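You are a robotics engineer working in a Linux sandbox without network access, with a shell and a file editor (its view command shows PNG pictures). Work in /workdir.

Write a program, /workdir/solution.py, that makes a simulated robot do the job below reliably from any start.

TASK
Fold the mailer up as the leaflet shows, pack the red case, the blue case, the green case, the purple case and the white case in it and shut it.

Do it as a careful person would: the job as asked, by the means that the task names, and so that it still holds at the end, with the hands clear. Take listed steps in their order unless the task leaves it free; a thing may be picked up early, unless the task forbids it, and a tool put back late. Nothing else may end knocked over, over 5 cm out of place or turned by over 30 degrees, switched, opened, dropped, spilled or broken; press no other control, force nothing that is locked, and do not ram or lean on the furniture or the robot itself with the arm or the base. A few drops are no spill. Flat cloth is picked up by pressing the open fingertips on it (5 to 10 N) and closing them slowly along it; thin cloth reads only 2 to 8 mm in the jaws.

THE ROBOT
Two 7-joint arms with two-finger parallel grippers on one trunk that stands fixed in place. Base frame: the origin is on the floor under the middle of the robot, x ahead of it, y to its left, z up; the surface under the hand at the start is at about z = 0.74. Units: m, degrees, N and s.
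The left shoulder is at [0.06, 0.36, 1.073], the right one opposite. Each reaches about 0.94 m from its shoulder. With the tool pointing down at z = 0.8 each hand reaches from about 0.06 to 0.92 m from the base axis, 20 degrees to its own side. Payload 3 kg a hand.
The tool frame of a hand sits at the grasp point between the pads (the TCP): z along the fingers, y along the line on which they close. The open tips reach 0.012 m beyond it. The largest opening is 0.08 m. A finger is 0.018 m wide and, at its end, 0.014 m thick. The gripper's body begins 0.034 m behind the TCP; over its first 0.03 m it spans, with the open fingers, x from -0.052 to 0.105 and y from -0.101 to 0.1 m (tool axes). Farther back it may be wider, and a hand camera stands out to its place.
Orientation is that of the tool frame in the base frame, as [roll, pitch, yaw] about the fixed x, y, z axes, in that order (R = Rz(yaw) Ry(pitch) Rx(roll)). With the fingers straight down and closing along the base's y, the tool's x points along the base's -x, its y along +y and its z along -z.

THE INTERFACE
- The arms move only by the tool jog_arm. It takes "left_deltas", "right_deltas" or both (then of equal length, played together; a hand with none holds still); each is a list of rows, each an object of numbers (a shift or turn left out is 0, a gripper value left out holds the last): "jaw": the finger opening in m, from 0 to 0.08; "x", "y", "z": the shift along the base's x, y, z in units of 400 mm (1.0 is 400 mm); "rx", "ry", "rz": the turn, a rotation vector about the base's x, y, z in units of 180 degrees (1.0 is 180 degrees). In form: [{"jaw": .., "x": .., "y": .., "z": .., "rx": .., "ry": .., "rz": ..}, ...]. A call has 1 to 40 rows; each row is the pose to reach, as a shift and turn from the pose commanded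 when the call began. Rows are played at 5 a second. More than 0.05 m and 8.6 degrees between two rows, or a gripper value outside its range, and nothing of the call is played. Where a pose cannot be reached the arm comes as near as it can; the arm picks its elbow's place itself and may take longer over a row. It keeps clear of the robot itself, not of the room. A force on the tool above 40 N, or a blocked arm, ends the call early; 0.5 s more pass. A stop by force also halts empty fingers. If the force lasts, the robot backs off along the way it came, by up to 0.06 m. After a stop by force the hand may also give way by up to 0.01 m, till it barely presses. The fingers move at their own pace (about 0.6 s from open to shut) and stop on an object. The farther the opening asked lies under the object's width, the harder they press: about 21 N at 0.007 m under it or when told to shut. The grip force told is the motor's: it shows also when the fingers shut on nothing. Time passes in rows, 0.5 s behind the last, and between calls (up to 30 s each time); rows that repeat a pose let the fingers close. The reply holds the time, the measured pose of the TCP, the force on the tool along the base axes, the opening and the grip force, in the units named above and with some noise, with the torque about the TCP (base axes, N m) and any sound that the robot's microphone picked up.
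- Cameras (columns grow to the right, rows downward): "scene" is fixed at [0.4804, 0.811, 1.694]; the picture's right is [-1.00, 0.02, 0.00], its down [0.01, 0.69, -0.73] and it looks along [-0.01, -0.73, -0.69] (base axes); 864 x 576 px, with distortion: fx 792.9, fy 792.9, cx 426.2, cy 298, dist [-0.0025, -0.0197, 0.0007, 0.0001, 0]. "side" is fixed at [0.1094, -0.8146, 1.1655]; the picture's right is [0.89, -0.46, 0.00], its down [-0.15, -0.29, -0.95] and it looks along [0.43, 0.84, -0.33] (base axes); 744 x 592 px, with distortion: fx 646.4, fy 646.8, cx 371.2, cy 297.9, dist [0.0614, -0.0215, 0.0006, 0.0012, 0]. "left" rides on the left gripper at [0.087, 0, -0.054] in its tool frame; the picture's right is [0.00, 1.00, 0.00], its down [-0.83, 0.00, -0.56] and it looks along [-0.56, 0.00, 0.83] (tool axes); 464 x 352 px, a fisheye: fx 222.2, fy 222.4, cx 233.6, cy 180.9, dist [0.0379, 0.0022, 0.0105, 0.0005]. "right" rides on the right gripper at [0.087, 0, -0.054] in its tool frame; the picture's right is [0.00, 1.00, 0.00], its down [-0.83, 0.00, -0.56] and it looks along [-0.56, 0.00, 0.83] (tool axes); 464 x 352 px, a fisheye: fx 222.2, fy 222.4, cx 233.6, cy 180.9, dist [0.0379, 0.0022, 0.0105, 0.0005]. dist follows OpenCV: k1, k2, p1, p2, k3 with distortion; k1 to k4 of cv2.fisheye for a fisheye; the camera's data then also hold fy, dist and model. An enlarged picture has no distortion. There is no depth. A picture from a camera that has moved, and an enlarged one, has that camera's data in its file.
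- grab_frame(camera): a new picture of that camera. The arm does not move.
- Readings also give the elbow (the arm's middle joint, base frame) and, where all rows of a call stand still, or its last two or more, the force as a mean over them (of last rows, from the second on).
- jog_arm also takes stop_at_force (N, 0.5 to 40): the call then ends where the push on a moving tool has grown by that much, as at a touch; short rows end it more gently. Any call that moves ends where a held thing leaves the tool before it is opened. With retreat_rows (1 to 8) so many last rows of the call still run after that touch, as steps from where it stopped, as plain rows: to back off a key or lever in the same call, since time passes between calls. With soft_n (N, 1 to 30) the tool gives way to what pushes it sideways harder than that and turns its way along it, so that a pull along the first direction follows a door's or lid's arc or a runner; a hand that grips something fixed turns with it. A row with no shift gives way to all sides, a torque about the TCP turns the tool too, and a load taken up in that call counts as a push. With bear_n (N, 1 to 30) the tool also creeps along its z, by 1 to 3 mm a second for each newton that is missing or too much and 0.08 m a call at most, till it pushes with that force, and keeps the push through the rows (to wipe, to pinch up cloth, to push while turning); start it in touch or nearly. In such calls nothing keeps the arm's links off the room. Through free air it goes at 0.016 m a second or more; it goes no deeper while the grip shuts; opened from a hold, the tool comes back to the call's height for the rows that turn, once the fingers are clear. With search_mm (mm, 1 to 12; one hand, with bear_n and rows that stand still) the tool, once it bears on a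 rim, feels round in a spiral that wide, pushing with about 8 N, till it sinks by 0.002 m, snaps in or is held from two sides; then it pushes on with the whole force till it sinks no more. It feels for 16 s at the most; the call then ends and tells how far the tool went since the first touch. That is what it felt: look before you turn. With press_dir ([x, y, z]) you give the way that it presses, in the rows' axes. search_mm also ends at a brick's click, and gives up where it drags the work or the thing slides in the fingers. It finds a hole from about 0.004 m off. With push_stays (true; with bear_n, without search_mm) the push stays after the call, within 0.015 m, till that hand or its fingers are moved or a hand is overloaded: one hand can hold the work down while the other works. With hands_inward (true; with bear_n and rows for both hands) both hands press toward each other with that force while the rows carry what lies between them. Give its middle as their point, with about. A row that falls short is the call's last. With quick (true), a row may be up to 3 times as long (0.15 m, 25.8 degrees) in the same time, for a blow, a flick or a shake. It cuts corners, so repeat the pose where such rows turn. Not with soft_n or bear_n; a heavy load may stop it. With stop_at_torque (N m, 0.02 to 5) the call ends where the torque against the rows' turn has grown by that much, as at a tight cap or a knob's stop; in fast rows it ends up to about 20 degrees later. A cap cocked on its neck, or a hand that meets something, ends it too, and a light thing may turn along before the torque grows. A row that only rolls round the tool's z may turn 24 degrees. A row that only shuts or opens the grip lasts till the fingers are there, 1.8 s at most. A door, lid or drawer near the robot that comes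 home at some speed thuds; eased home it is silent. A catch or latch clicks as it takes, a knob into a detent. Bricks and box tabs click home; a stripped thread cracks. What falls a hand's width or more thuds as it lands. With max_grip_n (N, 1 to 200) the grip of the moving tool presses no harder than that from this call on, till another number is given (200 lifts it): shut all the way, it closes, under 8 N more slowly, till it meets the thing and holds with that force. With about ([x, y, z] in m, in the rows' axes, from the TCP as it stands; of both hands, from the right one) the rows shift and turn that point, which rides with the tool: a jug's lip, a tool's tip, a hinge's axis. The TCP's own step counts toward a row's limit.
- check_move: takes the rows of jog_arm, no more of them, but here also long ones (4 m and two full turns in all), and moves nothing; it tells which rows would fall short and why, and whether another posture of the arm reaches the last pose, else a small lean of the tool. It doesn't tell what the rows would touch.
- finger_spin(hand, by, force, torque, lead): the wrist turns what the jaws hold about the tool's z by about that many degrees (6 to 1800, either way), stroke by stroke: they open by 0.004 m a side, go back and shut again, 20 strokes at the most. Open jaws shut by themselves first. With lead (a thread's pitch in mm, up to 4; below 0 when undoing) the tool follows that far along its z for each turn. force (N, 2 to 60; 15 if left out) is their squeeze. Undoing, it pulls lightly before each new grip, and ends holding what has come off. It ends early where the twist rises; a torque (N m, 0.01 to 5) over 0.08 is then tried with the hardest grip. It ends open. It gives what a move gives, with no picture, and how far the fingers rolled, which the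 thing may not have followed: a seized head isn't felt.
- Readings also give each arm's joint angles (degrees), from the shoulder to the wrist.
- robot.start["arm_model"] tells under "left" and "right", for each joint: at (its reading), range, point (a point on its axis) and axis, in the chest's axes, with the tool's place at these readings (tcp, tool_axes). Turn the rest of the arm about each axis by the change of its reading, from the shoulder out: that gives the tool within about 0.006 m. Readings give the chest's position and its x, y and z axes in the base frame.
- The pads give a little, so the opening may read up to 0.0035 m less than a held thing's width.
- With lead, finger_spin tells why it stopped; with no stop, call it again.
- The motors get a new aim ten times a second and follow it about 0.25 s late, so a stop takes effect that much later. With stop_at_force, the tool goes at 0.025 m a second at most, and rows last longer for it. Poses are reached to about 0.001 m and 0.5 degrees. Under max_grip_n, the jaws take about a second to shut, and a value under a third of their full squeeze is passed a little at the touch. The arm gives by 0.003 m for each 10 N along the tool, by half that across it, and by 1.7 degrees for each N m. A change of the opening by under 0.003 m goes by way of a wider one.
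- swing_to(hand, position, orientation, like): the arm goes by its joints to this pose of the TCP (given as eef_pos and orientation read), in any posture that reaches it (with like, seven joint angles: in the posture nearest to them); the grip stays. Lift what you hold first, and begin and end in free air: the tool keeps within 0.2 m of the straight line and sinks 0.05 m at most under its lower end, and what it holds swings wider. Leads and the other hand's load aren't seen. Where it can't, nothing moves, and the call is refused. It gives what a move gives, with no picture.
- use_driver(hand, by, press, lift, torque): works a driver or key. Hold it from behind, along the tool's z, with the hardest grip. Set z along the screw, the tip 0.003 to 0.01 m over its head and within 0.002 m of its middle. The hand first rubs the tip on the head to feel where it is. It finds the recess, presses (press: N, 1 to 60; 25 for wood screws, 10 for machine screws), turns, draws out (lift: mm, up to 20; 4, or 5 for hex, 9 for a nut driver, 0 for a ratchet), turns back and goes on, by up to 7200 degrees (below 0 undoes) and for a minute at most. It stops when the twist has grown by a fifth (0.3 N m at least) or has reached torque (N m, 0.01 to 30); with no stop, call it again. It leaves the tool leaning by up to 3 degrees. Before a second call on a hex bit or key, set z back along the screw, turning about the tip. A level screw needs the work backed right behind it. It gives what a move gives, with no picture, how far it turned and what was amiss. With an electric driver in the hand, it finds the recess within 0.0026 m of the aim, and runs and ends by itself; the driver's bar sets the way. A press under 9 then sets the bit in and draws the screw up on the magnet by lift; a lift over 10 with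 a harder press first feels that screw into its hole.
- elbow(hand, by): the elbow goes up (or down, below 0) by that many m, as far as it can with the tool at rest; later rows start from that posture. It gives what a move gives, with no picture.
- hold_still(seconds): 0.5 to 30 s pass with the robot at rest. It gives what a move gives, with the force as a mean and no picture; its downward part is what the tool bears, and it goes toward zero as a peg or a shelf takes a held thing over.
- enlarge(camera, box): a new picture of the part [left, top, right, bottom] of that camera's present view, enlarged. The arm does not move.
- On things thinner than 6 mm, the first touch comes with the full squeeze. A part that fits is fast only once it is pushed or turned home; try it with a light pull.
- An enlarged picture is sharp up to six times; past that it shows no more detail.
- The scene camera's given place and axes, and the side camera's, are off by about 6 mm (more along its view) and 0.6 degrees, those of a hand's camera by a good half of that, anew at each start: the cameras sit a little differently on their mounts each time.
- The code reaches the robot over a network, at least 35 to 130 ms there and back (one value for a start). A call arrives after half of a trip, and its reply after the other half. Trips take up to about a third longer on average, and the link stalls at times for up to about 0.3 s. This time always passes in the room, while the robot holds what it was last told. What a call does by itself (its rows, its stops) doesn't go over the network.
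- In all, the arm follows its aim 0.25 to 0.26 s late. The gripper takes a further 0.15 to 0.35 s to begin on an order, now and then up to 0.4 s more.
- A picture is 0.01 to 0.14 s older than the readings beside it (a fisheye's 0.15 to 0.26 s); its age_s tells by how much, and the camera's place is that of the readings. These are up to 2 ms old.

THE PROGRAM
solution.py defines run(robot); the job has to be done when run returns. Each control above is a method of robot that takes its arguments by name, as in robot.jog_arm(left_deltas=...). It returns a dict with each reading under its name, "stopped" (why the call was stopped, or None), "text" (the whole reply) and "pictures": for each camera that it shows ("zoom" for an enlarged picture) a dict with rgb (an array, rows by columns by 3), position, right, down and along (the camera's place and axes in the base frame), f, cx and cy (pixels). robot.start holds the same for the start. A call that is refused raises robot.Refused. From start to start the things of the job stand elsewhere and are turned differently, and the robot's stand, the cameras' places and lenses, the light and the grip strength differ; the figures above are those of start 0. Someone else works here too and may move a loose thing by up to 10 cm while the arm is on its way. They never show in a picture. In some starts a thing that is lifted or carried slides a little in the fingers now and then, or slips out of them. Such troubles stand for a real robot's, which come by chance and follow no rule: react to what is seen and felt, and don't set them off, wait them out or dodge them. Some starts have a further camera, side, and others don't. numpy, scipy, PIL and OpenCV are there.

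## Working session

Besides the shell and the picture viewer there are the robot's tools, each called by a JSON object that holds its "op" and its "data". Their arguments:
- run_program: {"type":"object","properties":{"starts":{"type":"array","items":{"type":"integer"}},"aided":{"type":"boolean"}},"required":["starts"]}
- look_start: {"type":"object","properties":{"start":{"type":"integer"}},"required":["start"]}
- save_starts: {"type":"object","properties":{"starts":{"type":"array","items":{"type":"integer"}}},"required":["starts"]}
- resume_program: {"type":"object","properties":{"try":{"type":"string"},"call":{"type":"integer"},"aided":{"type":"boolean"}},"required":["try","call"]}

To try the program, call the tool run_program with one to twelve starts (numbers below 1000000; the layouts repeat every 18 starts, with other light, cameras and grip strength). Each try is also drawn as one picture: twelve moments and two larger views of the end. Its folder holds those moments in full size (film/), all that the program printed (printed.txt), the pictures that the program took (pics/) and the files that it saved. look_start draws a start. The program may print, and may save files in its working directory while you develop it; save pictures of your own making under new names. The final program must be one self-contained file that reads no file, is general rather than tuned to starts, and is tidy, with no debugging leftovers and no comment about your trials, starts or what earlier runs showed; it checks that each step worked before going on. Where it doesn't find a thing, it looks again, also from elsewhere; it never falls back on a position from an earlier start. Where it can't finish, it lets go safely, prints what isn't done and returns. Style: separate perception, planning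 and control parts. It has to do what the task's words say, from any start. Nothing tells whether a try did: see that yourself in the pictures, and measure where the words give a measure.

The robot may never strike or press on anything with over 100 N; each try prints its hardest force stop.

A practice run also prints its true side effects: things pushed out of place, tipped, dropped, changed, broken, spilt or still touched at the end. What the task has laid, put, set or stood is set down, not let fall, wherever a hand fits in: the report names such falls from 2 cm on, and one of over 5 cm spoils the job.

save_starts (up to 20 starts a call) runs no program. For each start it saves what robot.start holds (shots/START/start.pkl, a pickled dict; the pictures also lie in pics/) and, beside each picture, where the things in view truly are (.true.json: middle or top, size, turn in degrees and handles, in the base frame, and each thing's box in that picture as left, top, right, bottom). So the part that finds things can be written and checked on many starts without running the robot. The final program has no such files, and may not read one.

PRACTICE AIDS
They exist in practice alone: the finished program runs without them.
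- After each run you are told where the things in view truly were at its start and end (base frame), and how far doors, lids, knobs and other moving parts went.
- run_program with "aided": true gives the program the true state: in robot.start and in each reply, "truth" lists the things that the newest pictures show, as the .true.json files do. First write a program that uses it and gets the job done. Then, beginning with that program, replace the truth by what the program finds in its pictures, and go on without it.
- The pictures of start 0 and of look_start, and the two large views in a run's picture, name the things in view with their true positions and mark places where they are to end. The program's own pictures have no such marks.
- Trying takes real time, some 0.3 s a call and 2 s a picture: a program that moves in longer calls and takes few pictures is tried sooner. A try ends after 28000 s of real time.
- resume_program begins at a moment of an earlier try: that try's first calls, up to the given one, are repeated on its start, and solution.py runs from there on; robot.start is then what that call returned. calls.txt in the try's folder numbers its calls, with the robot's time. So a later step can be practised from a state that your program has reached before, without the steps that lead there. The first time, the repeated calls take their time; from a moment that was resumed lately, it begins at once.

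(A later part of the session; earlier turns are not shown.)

```bash
cd /workdir; for d in runs/092*; do echo == $d; grep -E "BLOCK|DROP|PRINT|FAILED|CRASH|Error|TRUE|OOR|passed its|####.*END" $d/log.txt | cut -c1-230; done
```

```text
== runs/092_start64
  DROP blue
  BLOCK blue [490. 175.  10.] h13 tilt 0 m0.65 true tilt 180 z13 err [ 0. -0.  0.] at [-193.   -8.]
  PRINT Looking again: forced drop
  DROP white
  BLOCK white [472. -95.  82.] h33 tilt -53 m0.41 true tilt 90 z21 err [-2. -7. 12.] at [ 70. -13.]
  PRINT Looking again: forced drop
  BLOCK white [473. -87.  80.] h29 tilt 54 m0.44 true tilt 90 z21 err [-1.  7.  8.] at [ 76. -13.]
  PRINT Looking again: something was in the way of the case
  BLOCK white [ 434. -170.   82.] h27 tilt 55 m0.43 true tilt 90 z21 err [-2.  6.  6.] at [168. -42.]
  BLOCK blue [562. 138.  -5.] h13 tilt -1 m0.67 true tilt 180 z13 err [ 0. -0.  0.] at [-160.   40.]
  BLOCK blue [543. 140. 171.] h19 tilt -89 m0.64 true tilt 90 z18 err [-1.  0.  1.] at [-160.   22.]
  BLOCK blue [564. 137. -12.] h14 tilt -2 m0.66 true tilt 0 z13 err [-0. -1.  1.] at [-161.   42.]
  BLOCK blue [564. 137.  77.] h13 tilt 0 m0.65 true tilt 0 z13 err [-1. -1.  0.] at [-161.   43.]
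  PRINT Looking again: something was in the way of the case
  BLOCK white [ 436. -164.   81.] h29 tilt 54 m0.42 true tilt 90 z21 err [-0.  5.  8.] at [ 74. -16.]
  PRINT Looking again: something was in the way of the case
  BLOCK white [ 435. -156.   78.] h28 tilt 54 m0.39 true tilt 90 z21 err [-2.  7.  7.] at [ 75. -20.]
  PRINT Looking again: something was in the way of the case
  BLOCK white [ 437. -146.   79.] h28 tilt 44 m0.43 true tilt 90 z21 err [-1.  9.  7.] at [ 74. -21.]
  PRINT Looking again: something was in the way of the case
  BLOCK white [ 438. -147.   77.] h28 tilt 46 m0.44 true tilt 90 z21 err [0. 8. 7.] at [ 82. -22.]
  PRINT Looking again: something was in the way of the fingers
  BLOCK white [ 441. -137.   78.] h28 tilt 44 m0.42 true tilt 90 z21 err [-0.  9.  7.] at [ 72. -21.]
  PRINT Looking again: something was in the way of the case
  BLOCK white [ 436. -217.   84.] h27 tilt 62 m0.40 true tilt 90 z21 err [-1.  3.  6.] at [154.  -9.]
  BLOCK blue [559. 137.  77.] h13 tilt 0 m0.65 true tilt 0 z13 err [-1. -1.  0.] at [-222.   29.]
  PRINT Looking again: something was in the way of the case
  BLOCK white [ 749. -155.   90.] h34 tilt 51 m0.40 true tilt 90 z22 err [-3.  2. 12.] at [ 18. 295.]
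  BLOCK white [ 748. -160.   91.] h35 tilt -48 m0.37 true tilt 90 z22 err [-2. -6. 13.] at [ 78. -26.]
  PRINT Looking again: something was in the way of the case
603 1373s _cross<travel |l -125,31.8,168.8 F1,-1,-0 j79.9/0 |r 129,40.0,171.1 F1,0,0 j79.5/0 | l=2 left hand OOR: row 13 (row 13: the arm is stretched; short by 0.014 m and 7.0 degrees)
  BLOCK white [ 746. -154.   90.] h27 tilt 61 m0.44 true tilt 90 z21 err [-3.  5.  6.] at [ 86. -25.]
  PRINT Looking again: something was in the way of the case
623 1419s _cross<travel |l -122,31.8,169.3 F-1,1,0 j79.9/0 |r 131,42.1,170.3 F-1,1,-0 j79.8/0 |  left hand OOR: row 13 (row 13: the arm is stretched; short by 0.015 m and 7.0 degrees)
  BLOCK white [ 747. -154.   90.] h28 tilt 52 m0.47 true tilt 90 z21 err [-2.  5.  7.] at [ 82. -23.]
  PRINT Looking again: something was in the way of the fingers
635 1442s _cross<travel |l -128,36.9,169.8 F-0,0,0 j79.9/0 |r 130,40.8,169.6 F0,-1,0 j79.5/0 |  left hand OOR: row 13 (row 13: the arm is stretched; short by 0.007 m and 4.0 degrees)
  BLOCK white [ 753. -225.   89.] h31 tilt 55 m0.46 true tilt 90 z22 err [-2.  2.  9.] at [150. -18.]
  BLOCK blue [ 433. -187.    7.] h14 tilt -2 m0.67 true tilt 0 z13 err [-1. -1.  1.] at [ 103. -339.]
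  PRINT Looking again: something was in the way of the case
671 1522s _cross<travel |l -127,35.0,171.3 F0,0,0 j79.9/0 |r 131,38.9,168.8 F-0,-0,-0 j79.8/0 |  left hand OOR: row 13 (row 13: the arm is stretched; short by 0.011 m and 2.0 degrees)
672 1523s _cross<travel |l -128,36.0,171.0 F-0,0,0 j79.9/0 |r 130,40.2,170.7 F0,-0,1 j79.8/0 |  left hand OOR: row 1 (row 1: the arm is stretched; short by 0.01 m and 2.0 degrees)
673 1524s _cross<travel |l -129,36.5,170.8 F-0,-0,0 j79.9/0 |r 129,41.4,169.8 F1,0,0 j79.8/0 |  left hand OOR: row 1 (row 1: the arm is stretched; short by 0.009 m and 1.0 degrees)
  BLOCK white [ 753. -222.   88.] h32 tilt 55 m0.44 true tilt 90 z21 err [-2.  1. 11.] at [ 76. -24.]
  PRINT Looking again: something was in the way of the case
693 1571s _cross<travel |l -109,-14.4,169.6 F-0,-0,-1 j79.9/0 |r 147,-5.9,168.7 F-0,-1,-0 j79.6/0 |  left hand OOR: row 9 (row 9: the arm is stretched; short by 0.013 m and 8.0 degrees)
  BLOCK white [ 753. -214.   87.] h26 tilt 65 m0.42 true tilt 90 z21 err [-1.  6.  5.] at [ 78. -26.]
  PRINT Looking again: something was in the way of the case
713 1616s _cross<travel |l -104,-23.2,170.1 F-0,0,0 j79.9/0 |r 155,-14.4,170.3 F-0,0,0 j79.7/0 |  left hand OOR: row 8 (row 8: the arm is stretched; short by 0.004 m and 2.0 degrees)
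714 1616s _cross<travel |l -107,-22.1,169.6 F0,-0,-0 j79.9/0 |r 152,-7.3,170.1 F0,-0,0 j79.7/0 |  left hand OOR: row 1 (row 1: the arm is stretched; short by 0.006 m and 2.0 degrees)
715 1617s _cross<travel |l -107,-21.3,170.6 F-0,-1,1 j79.9/0 |r 151,-1.6,170.2 F-0,-0,0 j79.7/0 |  left hand OOR: row 1 (row 1: the arm is stretched; short by 0.014 m and 7.0 degrees)
  BLOCK white [ 753. -215.   86.] h29 tilt 54 m0.42 true tilt 90 z21 err [-1.  5.  8.] at [ 81. -26.]
  PRINT Looking again: something was in the way of the fingers
727 1639s _cross<travel |l -102,-25.8,169.7 F0,-1,0 j79.9/0 |r 157,-12.5,171.3 F-0,-0,1 j79.4/0 |  left hand OOR: row 8 (row 8: the arm is stretched; short by 0.005 m and 2.0 degrees)
728 1640s _cross<travel |l -104,-24.8,169.6 F0,0,1 j79.9/0 |r 155,-5.8,170.0 F-0,0,1 j79.4/0 |  left hand OOR: row 1 (row 1: the arm is stretched; short by 0.006 m and 2.0 degrees)
729 1641s _cross<travel |l -104,-24.6,169.7 F-0,1,-1 j79.9/0 |r 151,-0.6,169.7 F-0,0,-1 j79.4/0 |  left hand OOR: row 1 (row 1: the arm is stretched; short by 0.015 m and 7.0 degrees)
  BLOCK white [ 532. -209.   85.] h26 tilt 63 m0.39 true tilt 90 z21 err [-2.  4.  5.] at [  83. -246.]
756 1701s _cross<travel |l -144,-5.7,173.8 F1,-0,0 j79.9/0 |r 123,42.7,169.6 F-0,-0,-0 j79.9/0 |  left hand OOR: row 14 (row 14: the arm is stretched; short by 0.017 m and 0.0 degrees)
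757 1702s _cross<travel |l -145,-4.9,174.2 F0,-0,-0 j79.9/0 |r 127,45.4,169.9 F-0,-0,-1 j79.9/0 |  left hand OOR: row 1 (row 1: the arm is stretched; short by 0.023 m and 0.0 degrees)
758 1702s _cross<travel |l -145,-4.8,174.3 F0,0,-0 j79.9/0 |r 128,46.6,170.2 F0,0,0 j79.9/0 |  left hand OOR: row 1 (row 1: the arm is stretched; short by 0.023 m and 0.0 degrees)
759 1703s _cross<travel |l -145,-4.7,173.7 F0,-0,1 j79.9/0 |r 129,47.4,169.7 F-0,-0,0 j79.9/0 |  left hand OOR: row 1 (row 1: the arm is stretched; short by 0.024 m and 0.0 degrees)
760 1704s _cross<travel |l -145,-4.8,173.7 F1,1,-0 j79.9/0 |r 129,46.4,170.1 F1,1,0 j79.9/0 |  left hand OOR: row 1 (row 1: the arm is stretched; short by 0.022 m and 0.0 degrees)
761 1705s _cross<travel |l -145,-4.8,173.7 F-0,-1,0 j79.9/0 |r 130,47.1,169.9 F1,-0,-0 j79.9/0 |  left hand OOR: row 1 (row 1: the arm is stretched; short by 0.022 m and 0.0 degrees)
762 1706s _cross<travel |l -145,-4.8,173.7 F1,1,0 j79.9/0 |r 130,47.2,170.1 F0,1,-1 j79.9/0 |  left hand OOR: row 1 (row 1: the arm is stretched; short by 0.022 m and 0.0 degrees)
763 1707s _cross<travel |l -145,-4.9,173.7 F0,0,1 j79.9/0 |r 129,47.8,169.9 F0,0,-0 j79.9/0 |  left hand OOR: row 1 (row 1: the arm is stretched; short by 0.022 m and 0.0 degrees)
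764 1708s _cross<travel |l -145,-4.8,173.7 F-1,1,1 j79.9/0 |r 130,48.6,169.7 F-0,0,1 j79.9/0 |  left hand OOR: row 1 (row 1: the arm is stretched; short by 0.023 m and 0.0 degrees)
765 1708s _cross<travel |l -145,-4.8,173.7 F-1,0,-0 j79.9/0 |r 130,48.6,169.8 F-0,1,1 j79.9/0 |  left hand OOR: row 1 (row 1: the arm is stretched; short by 0.023 m and 0.0 degrees)
766 1709s _cross<travel |l -145,-4.8,173.7 F0,-1,-0 j79.9/0 |r 130,48.6,169.8 F-0,1,-0 j79.9/0 |  left hand OOR: row 1 (row 1: the arm is stretched; short by 0.023 m and 0.0 degrees)
767 1710s _cross<travel |l -145,-4.8,173.7 F-0,-0,0 j79.9/0 |r 130,48.5,170.9 F0,0,-0 j79.9/0 |  left hand OOR: row 1 (row 1: the arm is stretched; short by 0.023 m and 0.0 degrees)
768 1711s _cross<travel |l -145,-4.9,173.8 F-0,-1,-0 j79.9/0 |r 131,48.0,170.7 F0,-1,0 j79.9/0 |  left hand OOR: row 1 (row 1: the arm is stretched; short by 0.023 m and 0.0 degrees)
769 1712s _cross<travel |l -145,-4.8,173.7 F0,-0,0 j79.9/0 |r 131,47.9,169.5 F-0,-0,0 j79.9/0 |  left hand OOR: row 1 (row 1: the arm is stretched; short by 0.022 m and 0.0 degrees)
770 1712s _cross<travel |l -144,-4.1,173.1 F0,-0,-0 j79.9/0 |r 130,47.6,169.4 F0,-0,-0 j79.9/0 |  left hand OOR: row 1 (row 1: the arm is stretched; short by 0.022 m and 0.0 degrees)
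771 1713s _cross<travel |l -145,-4.1,173.2 F-1,-0,-0 j79.9/0 |r 130,47.7,170.6 F-0,-1,1 j79.9/0 |  left hand OOR: row 1 (row 1: the arm is stretched; short by 0.022 m and 0.0 degrees)
772 1714s _cross<travel |l -144,-4.2,173.5 F1,-0,-1 j79.9/0 |r 130,47.8,169.9 F1,1,-0 j79.9/0 |  left hand OOR: row 1 (row 1: the arm is stretched; short by 0.023 m and 0.0 degrees)
773 1715s _cross<travel |l -145,-3.6,172.2 F-0,1,-2 j79.9/0 |r 130,47.9,169.8 F-0,-0,-1 j79.9/0 |  left hand OOR: row 1 (row 1: the arm is stretched; short by 0.021 m and 0.0 degrees)
774 1716s _cross<travel |l -145,-3.4,172.8 F1,0,-0 j79.9/0 |r 130,48.0,169.7 F0,0,0 j79.9/0 |  left hand OOR: row 1 (row 1: the arm is stretched; short by 0.022 m and 0.0 degrees)
775 1717s _cross<travel |l -145,-3.4,172.7 F0,-0,0 j79.9/0 |r 130,48.0,169.8 F-0,-1,-1 j79.9/0 |  left hand OOR: row 1 (row 1: the arm is stretched; short by 0.022 m and 0.0 degrees)
776 1718s _cross<travel |l -145,-3.4,172.7 F1,-0,1 j79.9/0 |r 130,47.9,169.6 F0,-0,0 j79.9/0 |  left hand OOR: row 1 (row 1: the arm is stretched; short by 0.021 m and 0.0 degrees)
777 1719s _cross<travel |l -145,-3.4,172.7 F-0,0,-0 j79.9/0 |r 130,48.0,169.7 F1,-1,-1 j79.9/0 |  left hand OOR: row 1 (row 1: the arm is stretched; short by 0.021 m and 0.0 degrees)
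778 1720s _cross<travel |l -144,-3.2,172.6 F0,-0,1 j79.9/0 |r 130,47.9,169.7 F0,-0,0 j79.9/0 |  left hand OOR: row 1 (row 1: the arm is stretched; short by 0.021 m and 0.0 degrees)
779 1720s _cross<travel |l -144,-3.1,172.3 F0,-1,0 j79.9/0 |r 129,48.4,171.1 F-1,-1,-0 j79.9/0 |  left hand OOR: row 1 (row 1: the arm is stretched; short by 0.023 m and 0.0 degrees)
780 1721s _cross<travel |l -144,-3.0,172.3 F0,0,-1 j79.9/0 |r 129,48.5,171.1 F-0,-0,0 j79.9/0 |  left hand OOR: row 1 (row 1: the arm is stretched; short by 0.022 m and 0.0 degrees)
781 1722s _cross<travel |l -144,-3.0,172.4 F0,-0,-1 j79.9/0 |r 130,47.8,169.9 F-0,-1,0 j79.9/0 |  left hand OOR: row 1 (row 1: the arm is stretched; short by 0.022 m and 0.0 degrees)
782 1723s _cross<travel |l -145,-2.2,172.4 F1,-1,1 j79.9/0 |r 130,47.8,169.8 F-1,1,0 j79.9/0 |  left hand OOR: row 1 (row 1: the arm is stretched; short by 0.021 m and 0.0 degrees)
783 1723s _cross<travel |l -144,-2.3,172.7 F0,0,0 j79.9/0 |r 130,48.0,169.7 F-0,-1,1 j79.9/0 |  left hand OOR: row 1 (row 1: the arm is stretched; short by 0.021 m and 0.0 degrees)
784 1724s _cross<travel |l -144,-2.3,172.6 F0,-0,1 j79.9/0 |r 130,47.9,169.7 F0,-0,-0 j79.9/0 |  left hand OOR: row 1 (row 1: the arm is stretched; short by 0.021 m and 0.0 degrees)
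785 1725s _cross<travel |l -144,-2.3,172.7 F2,-1,-1 j79.9/0 |r 130,47.9,169.7 F2,1,0 j79.9/0 |  left hand OOR: row 1 (row 1: the arm is stretched; short by 0.021 m and 0.0 degrees)
786 1726s _cross<travel |l -145,-1.4,172.8 F-0,-1,-1 j79.9/0 |r 129,48.4,170.2 F-1,0,1 j79.9/0 |  left hand OOR: row 1 (row 1: the arm is stretched; short by 0.022 m and 0.0 degrees)
787 1726s _cross<travel |l -145,-1.4,172.5 F1,-0,-0 j79.9/0 |r 130,47.7,170.3 F0,-0,-0 j79.9/0 |  left hand OOR: row 1 (row 1: the arm is stretched; short by 0.021 m and 1.0 degrees)
788 1727s _cross<travel |l -144,-1.6,172.7 F-0,0,0 j79.9/0 |r 130,47.8,170.4 F0,-0,0 j79.9/0 |  left hand OOR: row 1 (row 1: the arm is stretched; short by 0.02 m and 1.0 degrees)
789 1728s _cross<travel |l -144,-1.5,172.7 F0,0,-1 j79.9/0 |r 130,47.8,170.6 F0,-0,-0 j79.9/0 |  left hand OOR: row 1 (row 1: the arm is stretched; short by 0.021 m and 1.0 degrees)
790 1729s _cross<travel |l -145,-1.6,171.9 F1,-0,0 j79.9/0 |r 130,47.6,169.9 F1,1,1 j79.9/0 |  left hand OOR: row 1 (row 1: the arm is stretched; short by 0.021 m and 1.0 degrees)
791 1730s _cross<travel |l -145,-1.7,172.0 F-0,-0,0 j79.9/0 |r 130,47.5,169.7 F-1,0,-1 j79.9/0 |  left hand OOR: row 1 (row 1: the arm is stretched; short by 0.022 m and 1.0 degrees)
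792 1730s _cross<travel |l -145,-1.5,172.0 F0,-0,0 j79.9/0 |r 130,48.0,169.7 F-0,0,-0 j79.9/0 |  left hand OOR: row 1 (row 1: the arm is stretched; short by 0.021 m and 1.0 degrees)
793 1731s _cross<travel |l -145,-1.7,172.0 F1,-0,0 j79.9/0 |r 129,48.3,170.2 F1,-1,-0 j79.9/0 |  left hand OOR: row 1 (row 1: the arm is stretched; short by 0.02 m and 1.0 degrees)
794 1732s _cross<travel |l -145,-1.8,172.0 F-0,-1,-0 j79.9/0 |r 130,47.6,169.5 F-0,-1,-0 j79.9/0 |  left hand OOR: row 1 (row 1: the arm is stretched; short by 0.021 m and 1.0 degrees)
795 1733s _cross<travel |l -145,-1.6,171.9 F-0,0,-0 j79.9/0 |r 130,48.1,170.0 F-0,1,1 j79.9/0 |  left hand OOR: row 1 (row 1: the arm is stretched; short by 0.02 m and 0.0 degrees)
796 1734s _cross<travel |l -144,-1.5,171.7 F-1,-0,0 j79.9/0 |r 130,48.1,170.1 F1,0,0 j79.9/0 |  left hand OOR: row 1 (row 1: the arm is stretched; short by 0.022 m and 0.0 degrees)
797 1734s _cross<travel |l -144,-1.6,171.6 F-1,-1,-0 j79.9/0 |r 130,48.1,170.1 F-1,-0,1 j79.9/0 |  left hand OOR: row 1 (row 1: the arm is stretched; short by 0.021 m and 0.0 degrees)
798 1735s _cross<travel |l -144,-1.3,171.6 F-0,1,-1 j79.9/0 |r 130,48.3,170.4 F0,0,1 j79.9/0 |  left hand OOR: row 1 (row 1: the arm is stretched; short by 0.022 m and 0.0 degrees)
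799 1736s _cross<travel |l -144,-1.3,171.4 F1,-0,0 j79.9/0 |r 130,47.9,170.4 F1,0,0 j79.9/0 |  left hand OOR: row 1 (row 1: the arm is stretched; short by 0.021 m and 0.0 degrees)
800 1737s _cross<travel |l -144,-1.4,171.8 F1,-0,-1 j79.9/0 |r 130,47.9,169.6 F0,1,-1 j79.9/0 |  left hand OOR: row 1 (row 1: the arm is stretched; short by 0.021 m and 0.0 degrees)
801 1738s _cross<travel |l -144,-1.3,171.7 F-0,-1,-0 j79.9/0 |r 130,48.0,170.5 F1,-0,-1 j79.9/0 |  left hand OOR: row 1 (row 1: the arm is stretched; short by 0.021 m and 0.0 degrees)
802 1738s _cross<travel |l -144,-1.4,171.6 F1,0,0 j79.9/0 |r 130,48.0,170.3 F-0,-0,-1 j79.9/0 |  left hand OOR: row 1 (row 1: the arm is stretched; short by 0.021 m and 0.0 degrees)
803 1739s _cross<travel |l -144,-1.4,171.3 F0,0,-0 j79.9/0 |r 130,47.8,169.0 F-0,-1,-1 j79.9/0 |  left hand OOR: row 1 (row 1: the arm is stretched; short by 0.021 m and 0.0 degrees)
804 1740s _cross<travel |l -144,-1.3,171.5 F-1,0,-2 j79.9/0 |r 129,47.7,170.0 F-1,-0,0 j79.9/0 |  left hand OOR: row 1 (row 1: the arm is stretched; short by 0.021 m and 0.0 degrees)
805 1741s _cross<travel |l -145,-0.8,170.8 F-1,0,-0 j79.9/0 |r 130,48.2,169.6 F1,-0,0 j79.9/0 |  left hand OOR: row 1 (row 1: the arm is stretched; short by 0.021 m and 1.0 degrees)
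< truncated lines 110-184 >
...left hand OOR: row 1 (row 1: the arm is stretched; short by 0.021 m and 1.0 degrees)
881 1801s _cross<travel |l -146,-0.1,168.6 F-0,-0,0 j79.9/0 |r 130,47.8,169.9 F0,1,0 j79.9/0 |  left hand OOR: row 1 (row 1: the arm is stretched; short by 0.02 m and 1.0 degrees)
882 1802s _cross<travel |l -146,0.0,168.7 F1,-0,0 j79.9/0 |r 130,47.9,170.0 F0,0,1 j79.9/0 |  left hand OOR: row 1 (row 1: the arm is stretched; short by 0.021 m and 1.0 degrees)
883 1803s _cross<travel |l -146,0.0,168.6 F-0,0,1 j79.9/0 |r 130,48.4,170.0 F-0,0,-0 j79.9/0 |  left hand OOR: row 1 (row 1: the arm is stretched; short by 0.02 m and 1.0 degrees)
884 1804s _cross<travel |l -146,0.0,168.6 F0,-0,-0 j79.9/0 |r 130,48.2,170.1 F0,-1,0 j79.9/0 |  left hand OOR: row 1 (row 1: the arm is stretched; short by 0.021 m and 1.0 degrees)
885 1804s _cross<travel |l -146,0.1,168.6 F0,0,0 j79.9/0 |r 130,47.8,169.9 F-0,0,1 j79.9/0 |  left hand OOR: row 1 (row 1: the arm is stretched; short by 0.021 m and 1.0 degrees)
886 1805s _cross<travel |l -146,0.0,168.7 F-1,-0,0 j79.9/0 |r 131,48.2,169.9 F-0,0,0 j79.9/0 |  left hand OOR: row 1 (row 1: the arm is stretched; short by 0.021 m and 1.0 degrees)
887 1806s _cross<travel |l -146,0.0,168.7 F-0,1,-0 j79.9/0 |r 129,48.2,170.0 F-0,0,-1 j79.9/0 |  left hand OOR: row 1 (row 1: the arm is stretched; short by 0.021 m and 1.0 degrees)
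888 1807s _cross<travel |l -146,-0.1,168.7 F-1,-0,0 j79.9/0 |r 129,47.4,170.2 F0,-0,1 j79.9/0 |  left hand OOR: row 1 (row 1: the arm is stretched; short by 0.021 m and 1.0 degrees)
889 1808s _cross<travel |l -146,0.0,168.6 F-0,0,-0 j79.9/0 |r 130,48.1,170.0 F0,0,0 j79.9/0 |  left hand OOR: row 1 (row 1: the arm is stretched; short by 0.02 m and 1.0 degrees)
890 1808s _cross<travel |l -146,-0.1,168.6 F0,1,0 j79.9/0 |r 129,48.0,170.4 F0,-0,0 j79.9/0 |  left hand OOR: row 1 (row 1: the arm is stretched; short by 0.02 m and 1.0 degrees)
891 1809s _cross<travel |l -146,-0.1,168.6 F0,1,-0 j79.9/0 |r 130,48.7,170.2 F-1,-0,-1 j79.9/0 |  left hand OOR: row 1 (row 1: the arm is stretched; short by 0.021 m and 1.0 degrees)
892 1810s _cross<travel |l -146,-0.1,168.3 F1,-0,-1 j79.9/0 |r 130,47.2,169.7 F-0,0,0 j79.9/0 |  left hand OOR: row 1 (row 1: the arm is stretched; short by 0.02 m and 1.0 degrees)
893 1811s _cross<travel |l -146,0.0,168.7 F0,-0,-0 j79.9/0 |r 130,47.3,169.4 F-0,-1,-1 j79.9/0 |  left hand OOR: row 1 (row 1: the arm is stretched; short by 0.022 m and 1.0 degrees)
894 1812s _cross<travel |l -146,0.1,168.6 F-0,-0,-0 j79.9/0 |r 130,48.7,170.6 F-0,-0,1 j79.9/0 |  left hand OOR: row 1 (row 1: the arm is stretched; short by 0.021 m and 1.0 degrees)
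895 1812s _cross<travel |l -146,0.0,168.7 F-0,-0,-0 j79.9/0 |r 130,48.2,169.7 F-0,1,-0 j79.9/0 |  left hand OOR: row 1 (row 1: the arm is stretched; short by 0.021 m and 1.0 degrees)
896 1813s _cross<travel |l -146,-0.1,168.4 F1,0,-0 j79.9/0 |r 130,46.9,169.6 F0,0,0 j79.9/0 |  left hand OOR: row 1 (row 1: the arm is stretched; short by 0.021 m and 1.0 degrees)
897 1814s _cross<travel |l -146,0.2,168.5 F-1,1,0 j79.9/0 |r 129,47.6,169.8 F0,0,0 j79.9/0 |  left hand OOR: row 1 (row 1: the arm is stretched; short by 0.021 m and 1.0 degrees)
898 1815s _cross<travel |l -146,0.2,168.6 F-0,-0,0 j79.9/0 |r 130,48.5,170.2 F-0,0,0 j79.9/0 |  left hand OOR: row 1 (row 1: the arm is stretched; short by 0.021 m and 1.0 degrees)
899 1815s _cross<travel |l -146,0.2,168.2 F1,0,0 j79.9/0 |r 130,47.6,170.4 F0,-1,-0 j79.9/0 |  left hand OOR: row 1 (row 1: the arm is stretched; short by 0.02 m and 1.0 degrees)
900 1816s _cross<travel |l -146,0.2,168.5 F-0,0,0 j79.9/0 |r 130,48.0,170.0 F-0,-0,0 j79.9/0 |  left hand OOR: row 1 (row 1: the arm is stretched; short by 0.02 m and 1.0 degrees)
901 1817s _cross<travel |l -146,-0.1,168.2 F0,0,1 j79.9/0 |r 130,48.0,170.3 F0,-1,0 j79.9/0 |  left hand OOR: row 1 (row 1: the arm is stretched; short by 0.021 m and 1.0 degrees)
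902 1818s _cross<travel |l -146,0.1,168.5 F0,0,1 j79.9/0 |r 130,48.1,170.2 F1,-0,-0 j79.9/0 |  left hand OOR: row 1 (row 1: the arm is stretched; short by 0.021 m and 1.0 degrees)
903 1819s _cross<travel |l -146,0.1,168.0 F-1,0,0 j79.9/0 |r 129,48.0,169.8 F-1,0,1 j79.9/0 |  left hand OOR: row 1 (row 1: the arm is stretched; short by 0.021 m and 1.0 degrees)
904 1820s _cross<travel |l -146,0.3,167.6 F-0,-0,1 j79.9/0 |r 130,48.2,169.9 F0,0,0 j79.9/0 |  left hand OOR: row 1 (row 1: the arm is stretched; short by 0.02 m and 1.0 degrees)
905 1820s _cross<travel |l -146,0.5,167.8 F-0,-0,0 j79.9/0 |r 130,48.3,170.0 F0,1,-1 j79.9/0 |  left hand OOR: row 1 (row 1: the arm is stretched; short by 0.021 m and 1.0 degrees)
906 1821s _cross<travel |l -146,0.5,167.7 F0,1,-1 j79.9/0 |r 130,48.3,170.0 F-1,-0,-0 j79.9/0 |  left hand OOR: row 1 (row 1: the arm is stretched; short by 0.019 m and 1.0 degrees)
907 1822s _cross<travel |l -146,0.4,167.7 F1,-1,0 j79.9/0 |r 130,48.3,170.0 F0,1,-0 j79.9/0 |  left hand OOR: row 1 (row 1: the arm is stretched; short by 0.02 m and 1.0 degrees)
908 1823s _cross<travel |l -146,1.2,168.7 F0,-0,-0 j79.9/0 |r 131,47.8,170.2 F0,1,-1 j79.9/0 |  left hand OOR: row 1 (row 1: the arm is stretched; short by 0.02 m and 1.0 degrees)
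909 1824s _cross<travel |l -146,1.1,168.7 F-0,0,0 j79.9/0 |r 129,47.6,170.1 F-1,-1,1 j79.9/0 |  left hand OOR: row 1 (row 1: the arm is stretched; short by 0.021 m and 1.0 degrees)
910 1825s _cross<travel |l -146,1.1,168.6 F-0,1,-1 j79.9/0 |r 129,47.4,170.1 F0,1,0 j79.9/0 |  left hand OOR: row 1 (row 1: the arm is stretched; short by 0.019 m and 1.0 degrees)
911 1826s _cross<travel |l -146,1.1,168.7 F-0,-0,0 j79.9/0 |r 130,47.9,170.2 F1,0,2 j79.9/0 |  left hand OOR: row 1 (row 1: the arm is stretched; short by 0.02 m and 1.0 degrees)
912 1827s _cross<travel |l -146,1.1,168.6 F1,1,1 j79.9/0 |r 130,48.1,168.9 F1,1,0 j79.9/0 |  left hand OOR: row 1 (row 1: the arm is stretched; short by 0.019 m and 1.0 degrees)
913 1828s _cross<travel |l -146,1.1,168.6 F0,0,-0 j79.9/0 |r 130,47.9,169.7 F1,1,-0 j79.9/0 |  left hand OOR: row 1 (row 1: the arm is stretched; short by 0.02 m and 1.0 degrees)
914 1828s _cross<travel |l -146,1.1,168.6 F-0,-0,0 j79.9/0 |r 130,47.9,169.6 F-1,-0,0 j79.9/0 |  left hand OOR: row 1 (row 1: the arm is stretched; short by 0.021 m and 1.0 degrees)
915 1829s _cross<travel |l -146,1.1,168.6 F-0,0,-0 j79.9/0 |r 130,47.9,169.6 F1,0,-0 j79.9/0 |  left hand OOR: row 1 (row 1: the arm is stretched; short by 0.02 m and 1.0 degrees)
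916 1830s _cross<travel |l -146,1.1,168.6 F-1,-1,-0 j79.9/0 |r 130,47.7,171.1 F-1,0,-0 j79.9/0 |  left hand OOR: row 1 (row 1: the arm is stretched; short by 0.02 m and 1.0 degrees)
917 1831s _cross<travel |l -146,1.1,168.6 F1,0,0 j79.9/0 |r 131,47.7,170.4 F-2,0,-0 j79.9/0 |  left hand OOR: row 1 (row 1: the arm is stretched; short by 0.02 m and 1.0 degrees)
918 1832s _cross<travel |l -146,1.2,168.6 F-0,1,-0 j79.9/0 |r 130,48.2,169.2 F0,-0,-0 j79.9/0 |  left hand OOR: row 1 (row 1: the arm is stretched; short by 0.02 m and 1.0 degrees)
919 1832s _cross<travel |l -146,1.2,168.6 F-0,-1,-0 j79.9/0 |r 130,48.0,169.7 F-1,-1,-1 j79.9/0 |  left hand OOR: row 1 (row 1: the arm is stretched; short by 0.02 m and 1.0 degrees)
920 1833s _cross<travel |l -146,1.1,168.6 F-1,-0,1 j79.9/0 |r 130,48.2,170.1 F0,-0,0 j79.9/0 |  left hand OOR: row 1 (row 1: the arm is stretched; short by 0.021 m and 1.0 degrees)
921 1834s _cross<travel |l -146,1.1,168.6 F-1,1,0 j79.9/0 |r 130,48.1,170.0 F1,1,-1 j79.9/0 |  left hand OOR: row 1 (row 1: the arm is stretched; short by 0.019 m and 1.0 degrees)
922 1835s _cross<travel |l -146,1.1,168.6 F-0,-1,1 j79.9/0 |r 130,47.3,170.0 F1,-0,-0 j79.9/0 |  left hand OOR: row 1 (row 1: the arm is stretched; short by 0.02 m and 1.0 degrees)
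923 1836s _cross<travel |l -146,1.1,168.6 F0,-1,0 j79.9/0 |r 130,47.7,170.0 F-0,1,-0 j79.9/0 |  left hand OOR: row 1 (row 1: the arm is stretched; short by 0.02 m and 1.0 degrees)
924 1837s _cross<travel |l -145,1.2,168.5 F-0,0,-1 j79.9/0 |r 130,47.8,170.4 F0,0,-0 j79.9/0 |  left hand OOR: row 1 (row 1: the arm is stretched; short by 0.02 m and 1.0 degrees)
925 1837s _cross<travel |l -146,1.6,168.8 F0,0,-0 j79.9/0 |r 130,48.8,170.3 F-0,0,-0 j79.9/0 |  left hand OOR: row 1 (row 1: the arm is stretched; short by 0.038 m and 2.0 degrees)
926 1839s _cross<travel |l -145,1.9,168.8 F-1,0,1 j79.9/0 |r 130,47.6,169.3 F-0,-1,-1 j79.9/0 |  left hand OOR: row 1 (row 1: the arm is stretched; short by 0.039 m and 2.0 degrees)
927 1840s _cross<travel |l -145,1.8,168.7 F1,0,0 j79.9/0 |r 130,48.4,170.4 F0,0,-0 j79.9/0 |  left hand OOR: row 1 (row 1: the arm is stretched; short by 0.042 m and 2.0 degrees)
#### FAILED the mailer could not be made out
  PRINT FAILED the mailer could not be made out
  TRUE clicks 2 fw=89 wt=83 iw=96 bw=13 l=-3 f=61 s+=90 fe+=90 be+=88 w+=88 s-=90 fe-=90 be-=87 w-=93 | r[-69. -19.  16.]t0 b[ 54. 164.  37.]t10 g[-75.  23.  16.]t0 p[12. 30. 16.]t0 w[ 79. -29.  21.]t90
== runs/092_start65
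  PRINT Looking again: the finger slipped over the edge of the card
  PRINT Looking again: something was in the way of the fingers
  DROP blue
  BLOCK blue [439.  88.  11.] h21 tilt 79 m0.41 true tilt 90 z21 err [ 4. -1. -0.] at [-37. -19.]
  PRINT Looking again: forced drop
  BLOCK blue [385. 217.   5.] h18 tilt -90 m0.60 true tilt 90 z18 err [ 1. -2.  0.] at [-166.  -72.]
  DROP green
  BLOCK green [484. 247.  52.] h13 tilt 0 m0.64 true tilt 180 z13 err [-0. -1.  0.] at [-197.   27.]
  PRINT Looking again: forced drop
  DROP white
  BLOCK white [429. -88.  63.] h18 tilt -90 m0.43 true tilt 90 z18 err [1. 0. 0.] at [140. -22.]
  PRINT Looking again: forced drop
  BLOCK white [ 427. -115.    2.] h18 tilt -90 m0.39 true tilt 90 z18 err [ 1. -1.  0.] at [166. -25.]
  BLOCK blue [ 471. -170.    4.] h18 tilt -90 m0.59 true tilt 90 z18 err [ 1. -1.  0.] at [220.  20.]
  BLOCK blue [ 473. -169.   -5.] h14 tilt -3 m0.63 true tilt 180 z13 err [-0.  0.  1.] at [220.  23.]
  BLOCK blue [ 451. -170.    0.] h19 tilt 89 m0.62 true tilt 90 z18 err [ 0. -1.  1.] at [220.   1.]
  BLOCK blue [ 475. -170.    9.] h13 tilt 0 m0.62 true tilt 0 z13 err [ 0. -1.  0.] at [220.  25.]
  BLOCK green [497. 209.   5.] h13 tilt -1 m0.60 true tilt 180 z13 err [ 0. -1.  0.] at [-160.   41.]
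  BLOCK green [475. 209.   6.] h19 tilt -90 m0.58 true tilt 90 z18 err [-0. -2.  0.] at [-160.   19.]
  BLOCK green [533. 220.  64.] h13 tilt 0 m0.65 true tilt 180 z13 err [ 0. -1.  0.] at [-171.   77.]
  PRINT Looking again: stopped in row 4 (right hand): the held thing left the tool; the commanded pose is now the measured one
  BLOCK green [497. 217.  -5.] h13 tilt 0 m0.66 true tilt 180 z13 err [ 0. -1.  0.] at [-167.   41.]
  BLOCK green [497. 210.   6.] h14 tilt -2 m0.60 true tilt 180 z13 err [-0. -1.  1.] at [-160.   41.]
  BLOCK green [476. 209.   7.] h19 tilt 89 m0.53 true tilt 90 z18 err [ 0. -1.  1.] at [-159.   20.]
  BLOCK green [503. 209.  -6.] h13 tilt -1 m0.60 true tilt 0 z13 err [-0. -1.  0.] at [-159.   47.]
  BLOCK white [ 489. -110.    0.] h19 tilt 87 m0.40 true tilt 90 z18 err [-2. -2.  1.] at [159.  41.]
  BLOCK white [ 494. -111.   -3.] h13 tilt 0 m0.33 true tilt 180 z13 err [ 0. -1.  0.] at [160.  44.]
  BLOCK white [ 470. -110.    2.] h19 tilt 86 m0.41 true tilt 90 z18 err [-1. -1.  1.] at [160.  21.]
  BLOCK white [ 495. -111.    1.] h13 tilt 0 m0.36 true tilt 0 z13 err [-1. -2.  0.] at [159.  46.]
#### END 700 1597 s
  TRUE clicks 2 fw=89 wt=79 iw=100 bw=86 l=94 f=85 s+=90 fe+=90 be+=89 w+=96 s-=92 fe-=90 be-=89 w-=93 | r[-44.  28.  16.]t0 b[48. 30. 16.]t0 g[-46. -17.  16.]t0 p[ 48. -14.  16.]t0 w[ 1.  6. 16.]t0
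== runs/092_start66
  DROP green
  BLOCK green [503. 185.  85.] h42 tilt -45 m0.50 true tilt 58 z41 err [-1. -1.  1.] at [-80.  -5.]
  PRINT Looking again: forced drop
  BLOCK green [505. 187.  81.] h25 tilt 77 m0.34 true tilt 90 z21 err [0. 1. 4.] at [-80.  -4.]
  PRINT Looking again: something was in the way of the case
  BLOCK green [435. 267.  90.] h23 tilt -78 m0.41 true tilt 90 z21 err [-0. -4.  2.] at [-161.  -77.]
  DROP purple
  BLOCK purple [507.  19.  76.] h13 tilt 0 m0.67 true tilt 0 z13 err [-1. -0.  0.] at [88.  5.]
  PRINT Looking again: forced drop
  BLOCK green None
  BLOCK green None
#### FAILED the green case was not found
  PRINT FAILED the green case was not found
  TRUE clicks 2 fw=89 wt=81 iw=98 bw=24 l=0 f=69 s+=91 fe+=90 be+=95 w+=94 s-=90 fe-=90 be-=97 w-=95 | r[ 181.   47. -676.]t90 b[ 212.  -48. -681.]t180 g[ 205.   15. -681.]t0 p[-147.   71.   13.]t0 w[-379.   77.   13.]t0
== runs/092_start68
  DROP purple
  BLOCK purple [ 417. -163.   87.] h30 tilt -54 m0.40 true tilt 90 z21 err [ 1. -4.  9.] at [ 58. -29.]
  PRINT Looking again: forced drop
  BLOCK purple [ 416. -162.   88.] h31 tilt -52 m0.40 true tilt 90 z21 err [-1. -3. 10.] at [ 58. -27.]
  PRINT Looking again: something was in the way of the fingers
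  BLOCK purple [ 416. -162.   88.] h32 tilt -52 m0.41 true tilt 90 z21 err [-0. -3. 11.] at [ 58. -29.]
  PRINT Looking again: something was in the way of the fingers
  BLOCK purple [ 417. -163.   86.] h31 tilt -48 m0.41 true tilt 90 z21 err [ 1. -4. 10.] at [ 57. -29.]
  PRINT Looking again: something was in the way of the fingers
  BLOCK purple [ 415. -162.   89.] h31 tilt -49 m0.40 true tilt 90 z21 err [-1. -3. 10.] at [ 58. -29.]
  PRINT Looking again: something was in the way of the fingers
  BLOCK purple [ 416. -161.   88.] h31 tilt -51 m0.41 true tilt 90 z21 err [-1. -2. 10.] at [ 58. -28.]
  PRINT Looking again: something was in the way of the fingers
  BLOCK purple [ 415. -161.   89.] h31 tilt -52 m0.41 true tilt 90 z21 err [-1. -2. 10.] at [ 58. -29.]
  PRINT Looking again: something was in the way of the fingers
  BLOCK purple [ 415. -161.   95.] h31 tilt -47 m0.39 true tilt 90 z21 err [-2. -2. 10.] at [ 58. -28.]
  PRINT Looking again: something was in the way of the fingers
  BLOCK purple [ 416. -161.   86.] h32 tilt -50 m0.40 true tilt 90 z21 err [-1. -2. 11.] at [ 58. -28.]
  PRINT Looking again: something was in the way of the fingers
  BLOCK purple [ 417. -162.   88.] h31 tilt -52 m0.41 true tilt 90 z21 err [ 1. -3. 10.] at [ 58. -29.]
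  PRINT Looking again: something was in the way of the fingers
  BLOCK purple [ 415. -162.   93.] h31 tilt -50 m0.41 true tilt 90 z21 err [-1. -3. 10.] at [ 58. -28.]
  PRINT Looking again: something was in the way of the fingers
  BLOCK purple [ 415. -162.   89.] h31 tilt -49 m0.41 true tilt 90 z21 err [-1. -3. 10.] at [ 58. -28.]
  PRINT Looking again: something was in the way of the fingers
  BLOCK purple [ 415. -162.   89.] h31 tilt -52 m0.41 true tilt 90 z21 err [-1. -3. 10.] at [ 58. -29.]
  PRINT Looking again: something was in the way of the fingers
#### FAILED the cases could not be moved out of the way
  PRINT FAILED the cases could not be moved out of the way
  TRUE clicks 2 fw=89 wt=80 iw=98 bw=25 l=1 f=63 s+=91 fe+=90 be+=87 w+=95 s-=91 fe-=90 be-=91 w-=94 | r[-46.  27.  16.]t0 b[-46. -17.  16.]t0 g[46. 27. 16.]t0 p[ 57. -28.  21.]t90 w[237.  64.  13.]t0
```

```bash
cd /workdir && ls && ls src dev | head -150 && wc -l src/* && cat mk
```

```text
dev
lg
log.txt
mk
pics
runs
shots
show
solution.py
src
src_073
start0
v
x
dev:
blk.py
blk2.py
blk3.py
blk4.py
debug.py
dr.py
drift.py
e1.py
e10.py
e11.py
e12.py
e13.py
e14.py
e15.py
e16.py
e17.py
e18.py
e19.py
e2.py
e20.py
e21.py
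e22.py
e23.py
e24.py
e25.py
e26.py
e27.py
e28.py
e29.py
e3.py
e30.py
e31.py
e32.py
e33.py
e34.py
e35.py
e36.py
e37.py
e38.py
e39.py
e4.py
e40.py
e41.py
e42.py
e5.py
e6.py
e7.py
e8.py
e9.py
ed.py
final_v1.py
g1.py
g2.py
lay.py
lib.py
load.py
mont.py
o0.txt
o1.txt
rect.py
room.py
src_v1
steps.py
t1.py
t10.py
t2.py
t3.py
t4.py
t5.py
t6.py
t7.py
t8.py
t9.py
vw.py
wh.py
wt.py
x_drop.py
x_roll.py

src:
a_geom.py
b_see.py
c_plan.py
d_ctrl.py
e_job.py
  158 src/a_geom.py
  497 src/b_see.py
  414 src/c_plan.py
  561 src/d_ctrl.py
  414 src/e_job.py
 2044 total
#!/usr/bin/env python3
"""mk final | mk dev [last] | mk dev last run first [extra.py]"""
import sys,glob,pickle,zlib,base64
src=''.join(open(f).read() for f in sorted(glob.glob('/workdir/src/[a-e]_*.py')))
a=sys.argv[1:]; extra=''.join(open(x).read() for x in a if x.endswith('.py')); a=[x for x in a if not x.endswith('.py')]
if a[0]=='dev':
    last=int(a[1]) if len(a)>1 else 8; first=0; st=None
    if len(a)>2:
        d=glob.glob('/workdir/runs/'+a[2]+'*')[0]; first=int(a[3]); S=pickle.load(open(d+'/states.pkl','rb'))[first]
        st=base64.b64encode(zlib.compress(pickle.dumps(S))).decode(); print('resume',d,'call',S['n'])
    src+=open('/workdir/dev/debug.py').read()+f'FIRST,LAST,STATE={first},{last},{st!r}\n'+extra
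compile(src,'solution.py','exec'); open('/workdir/solution.py','w').write(src)
```

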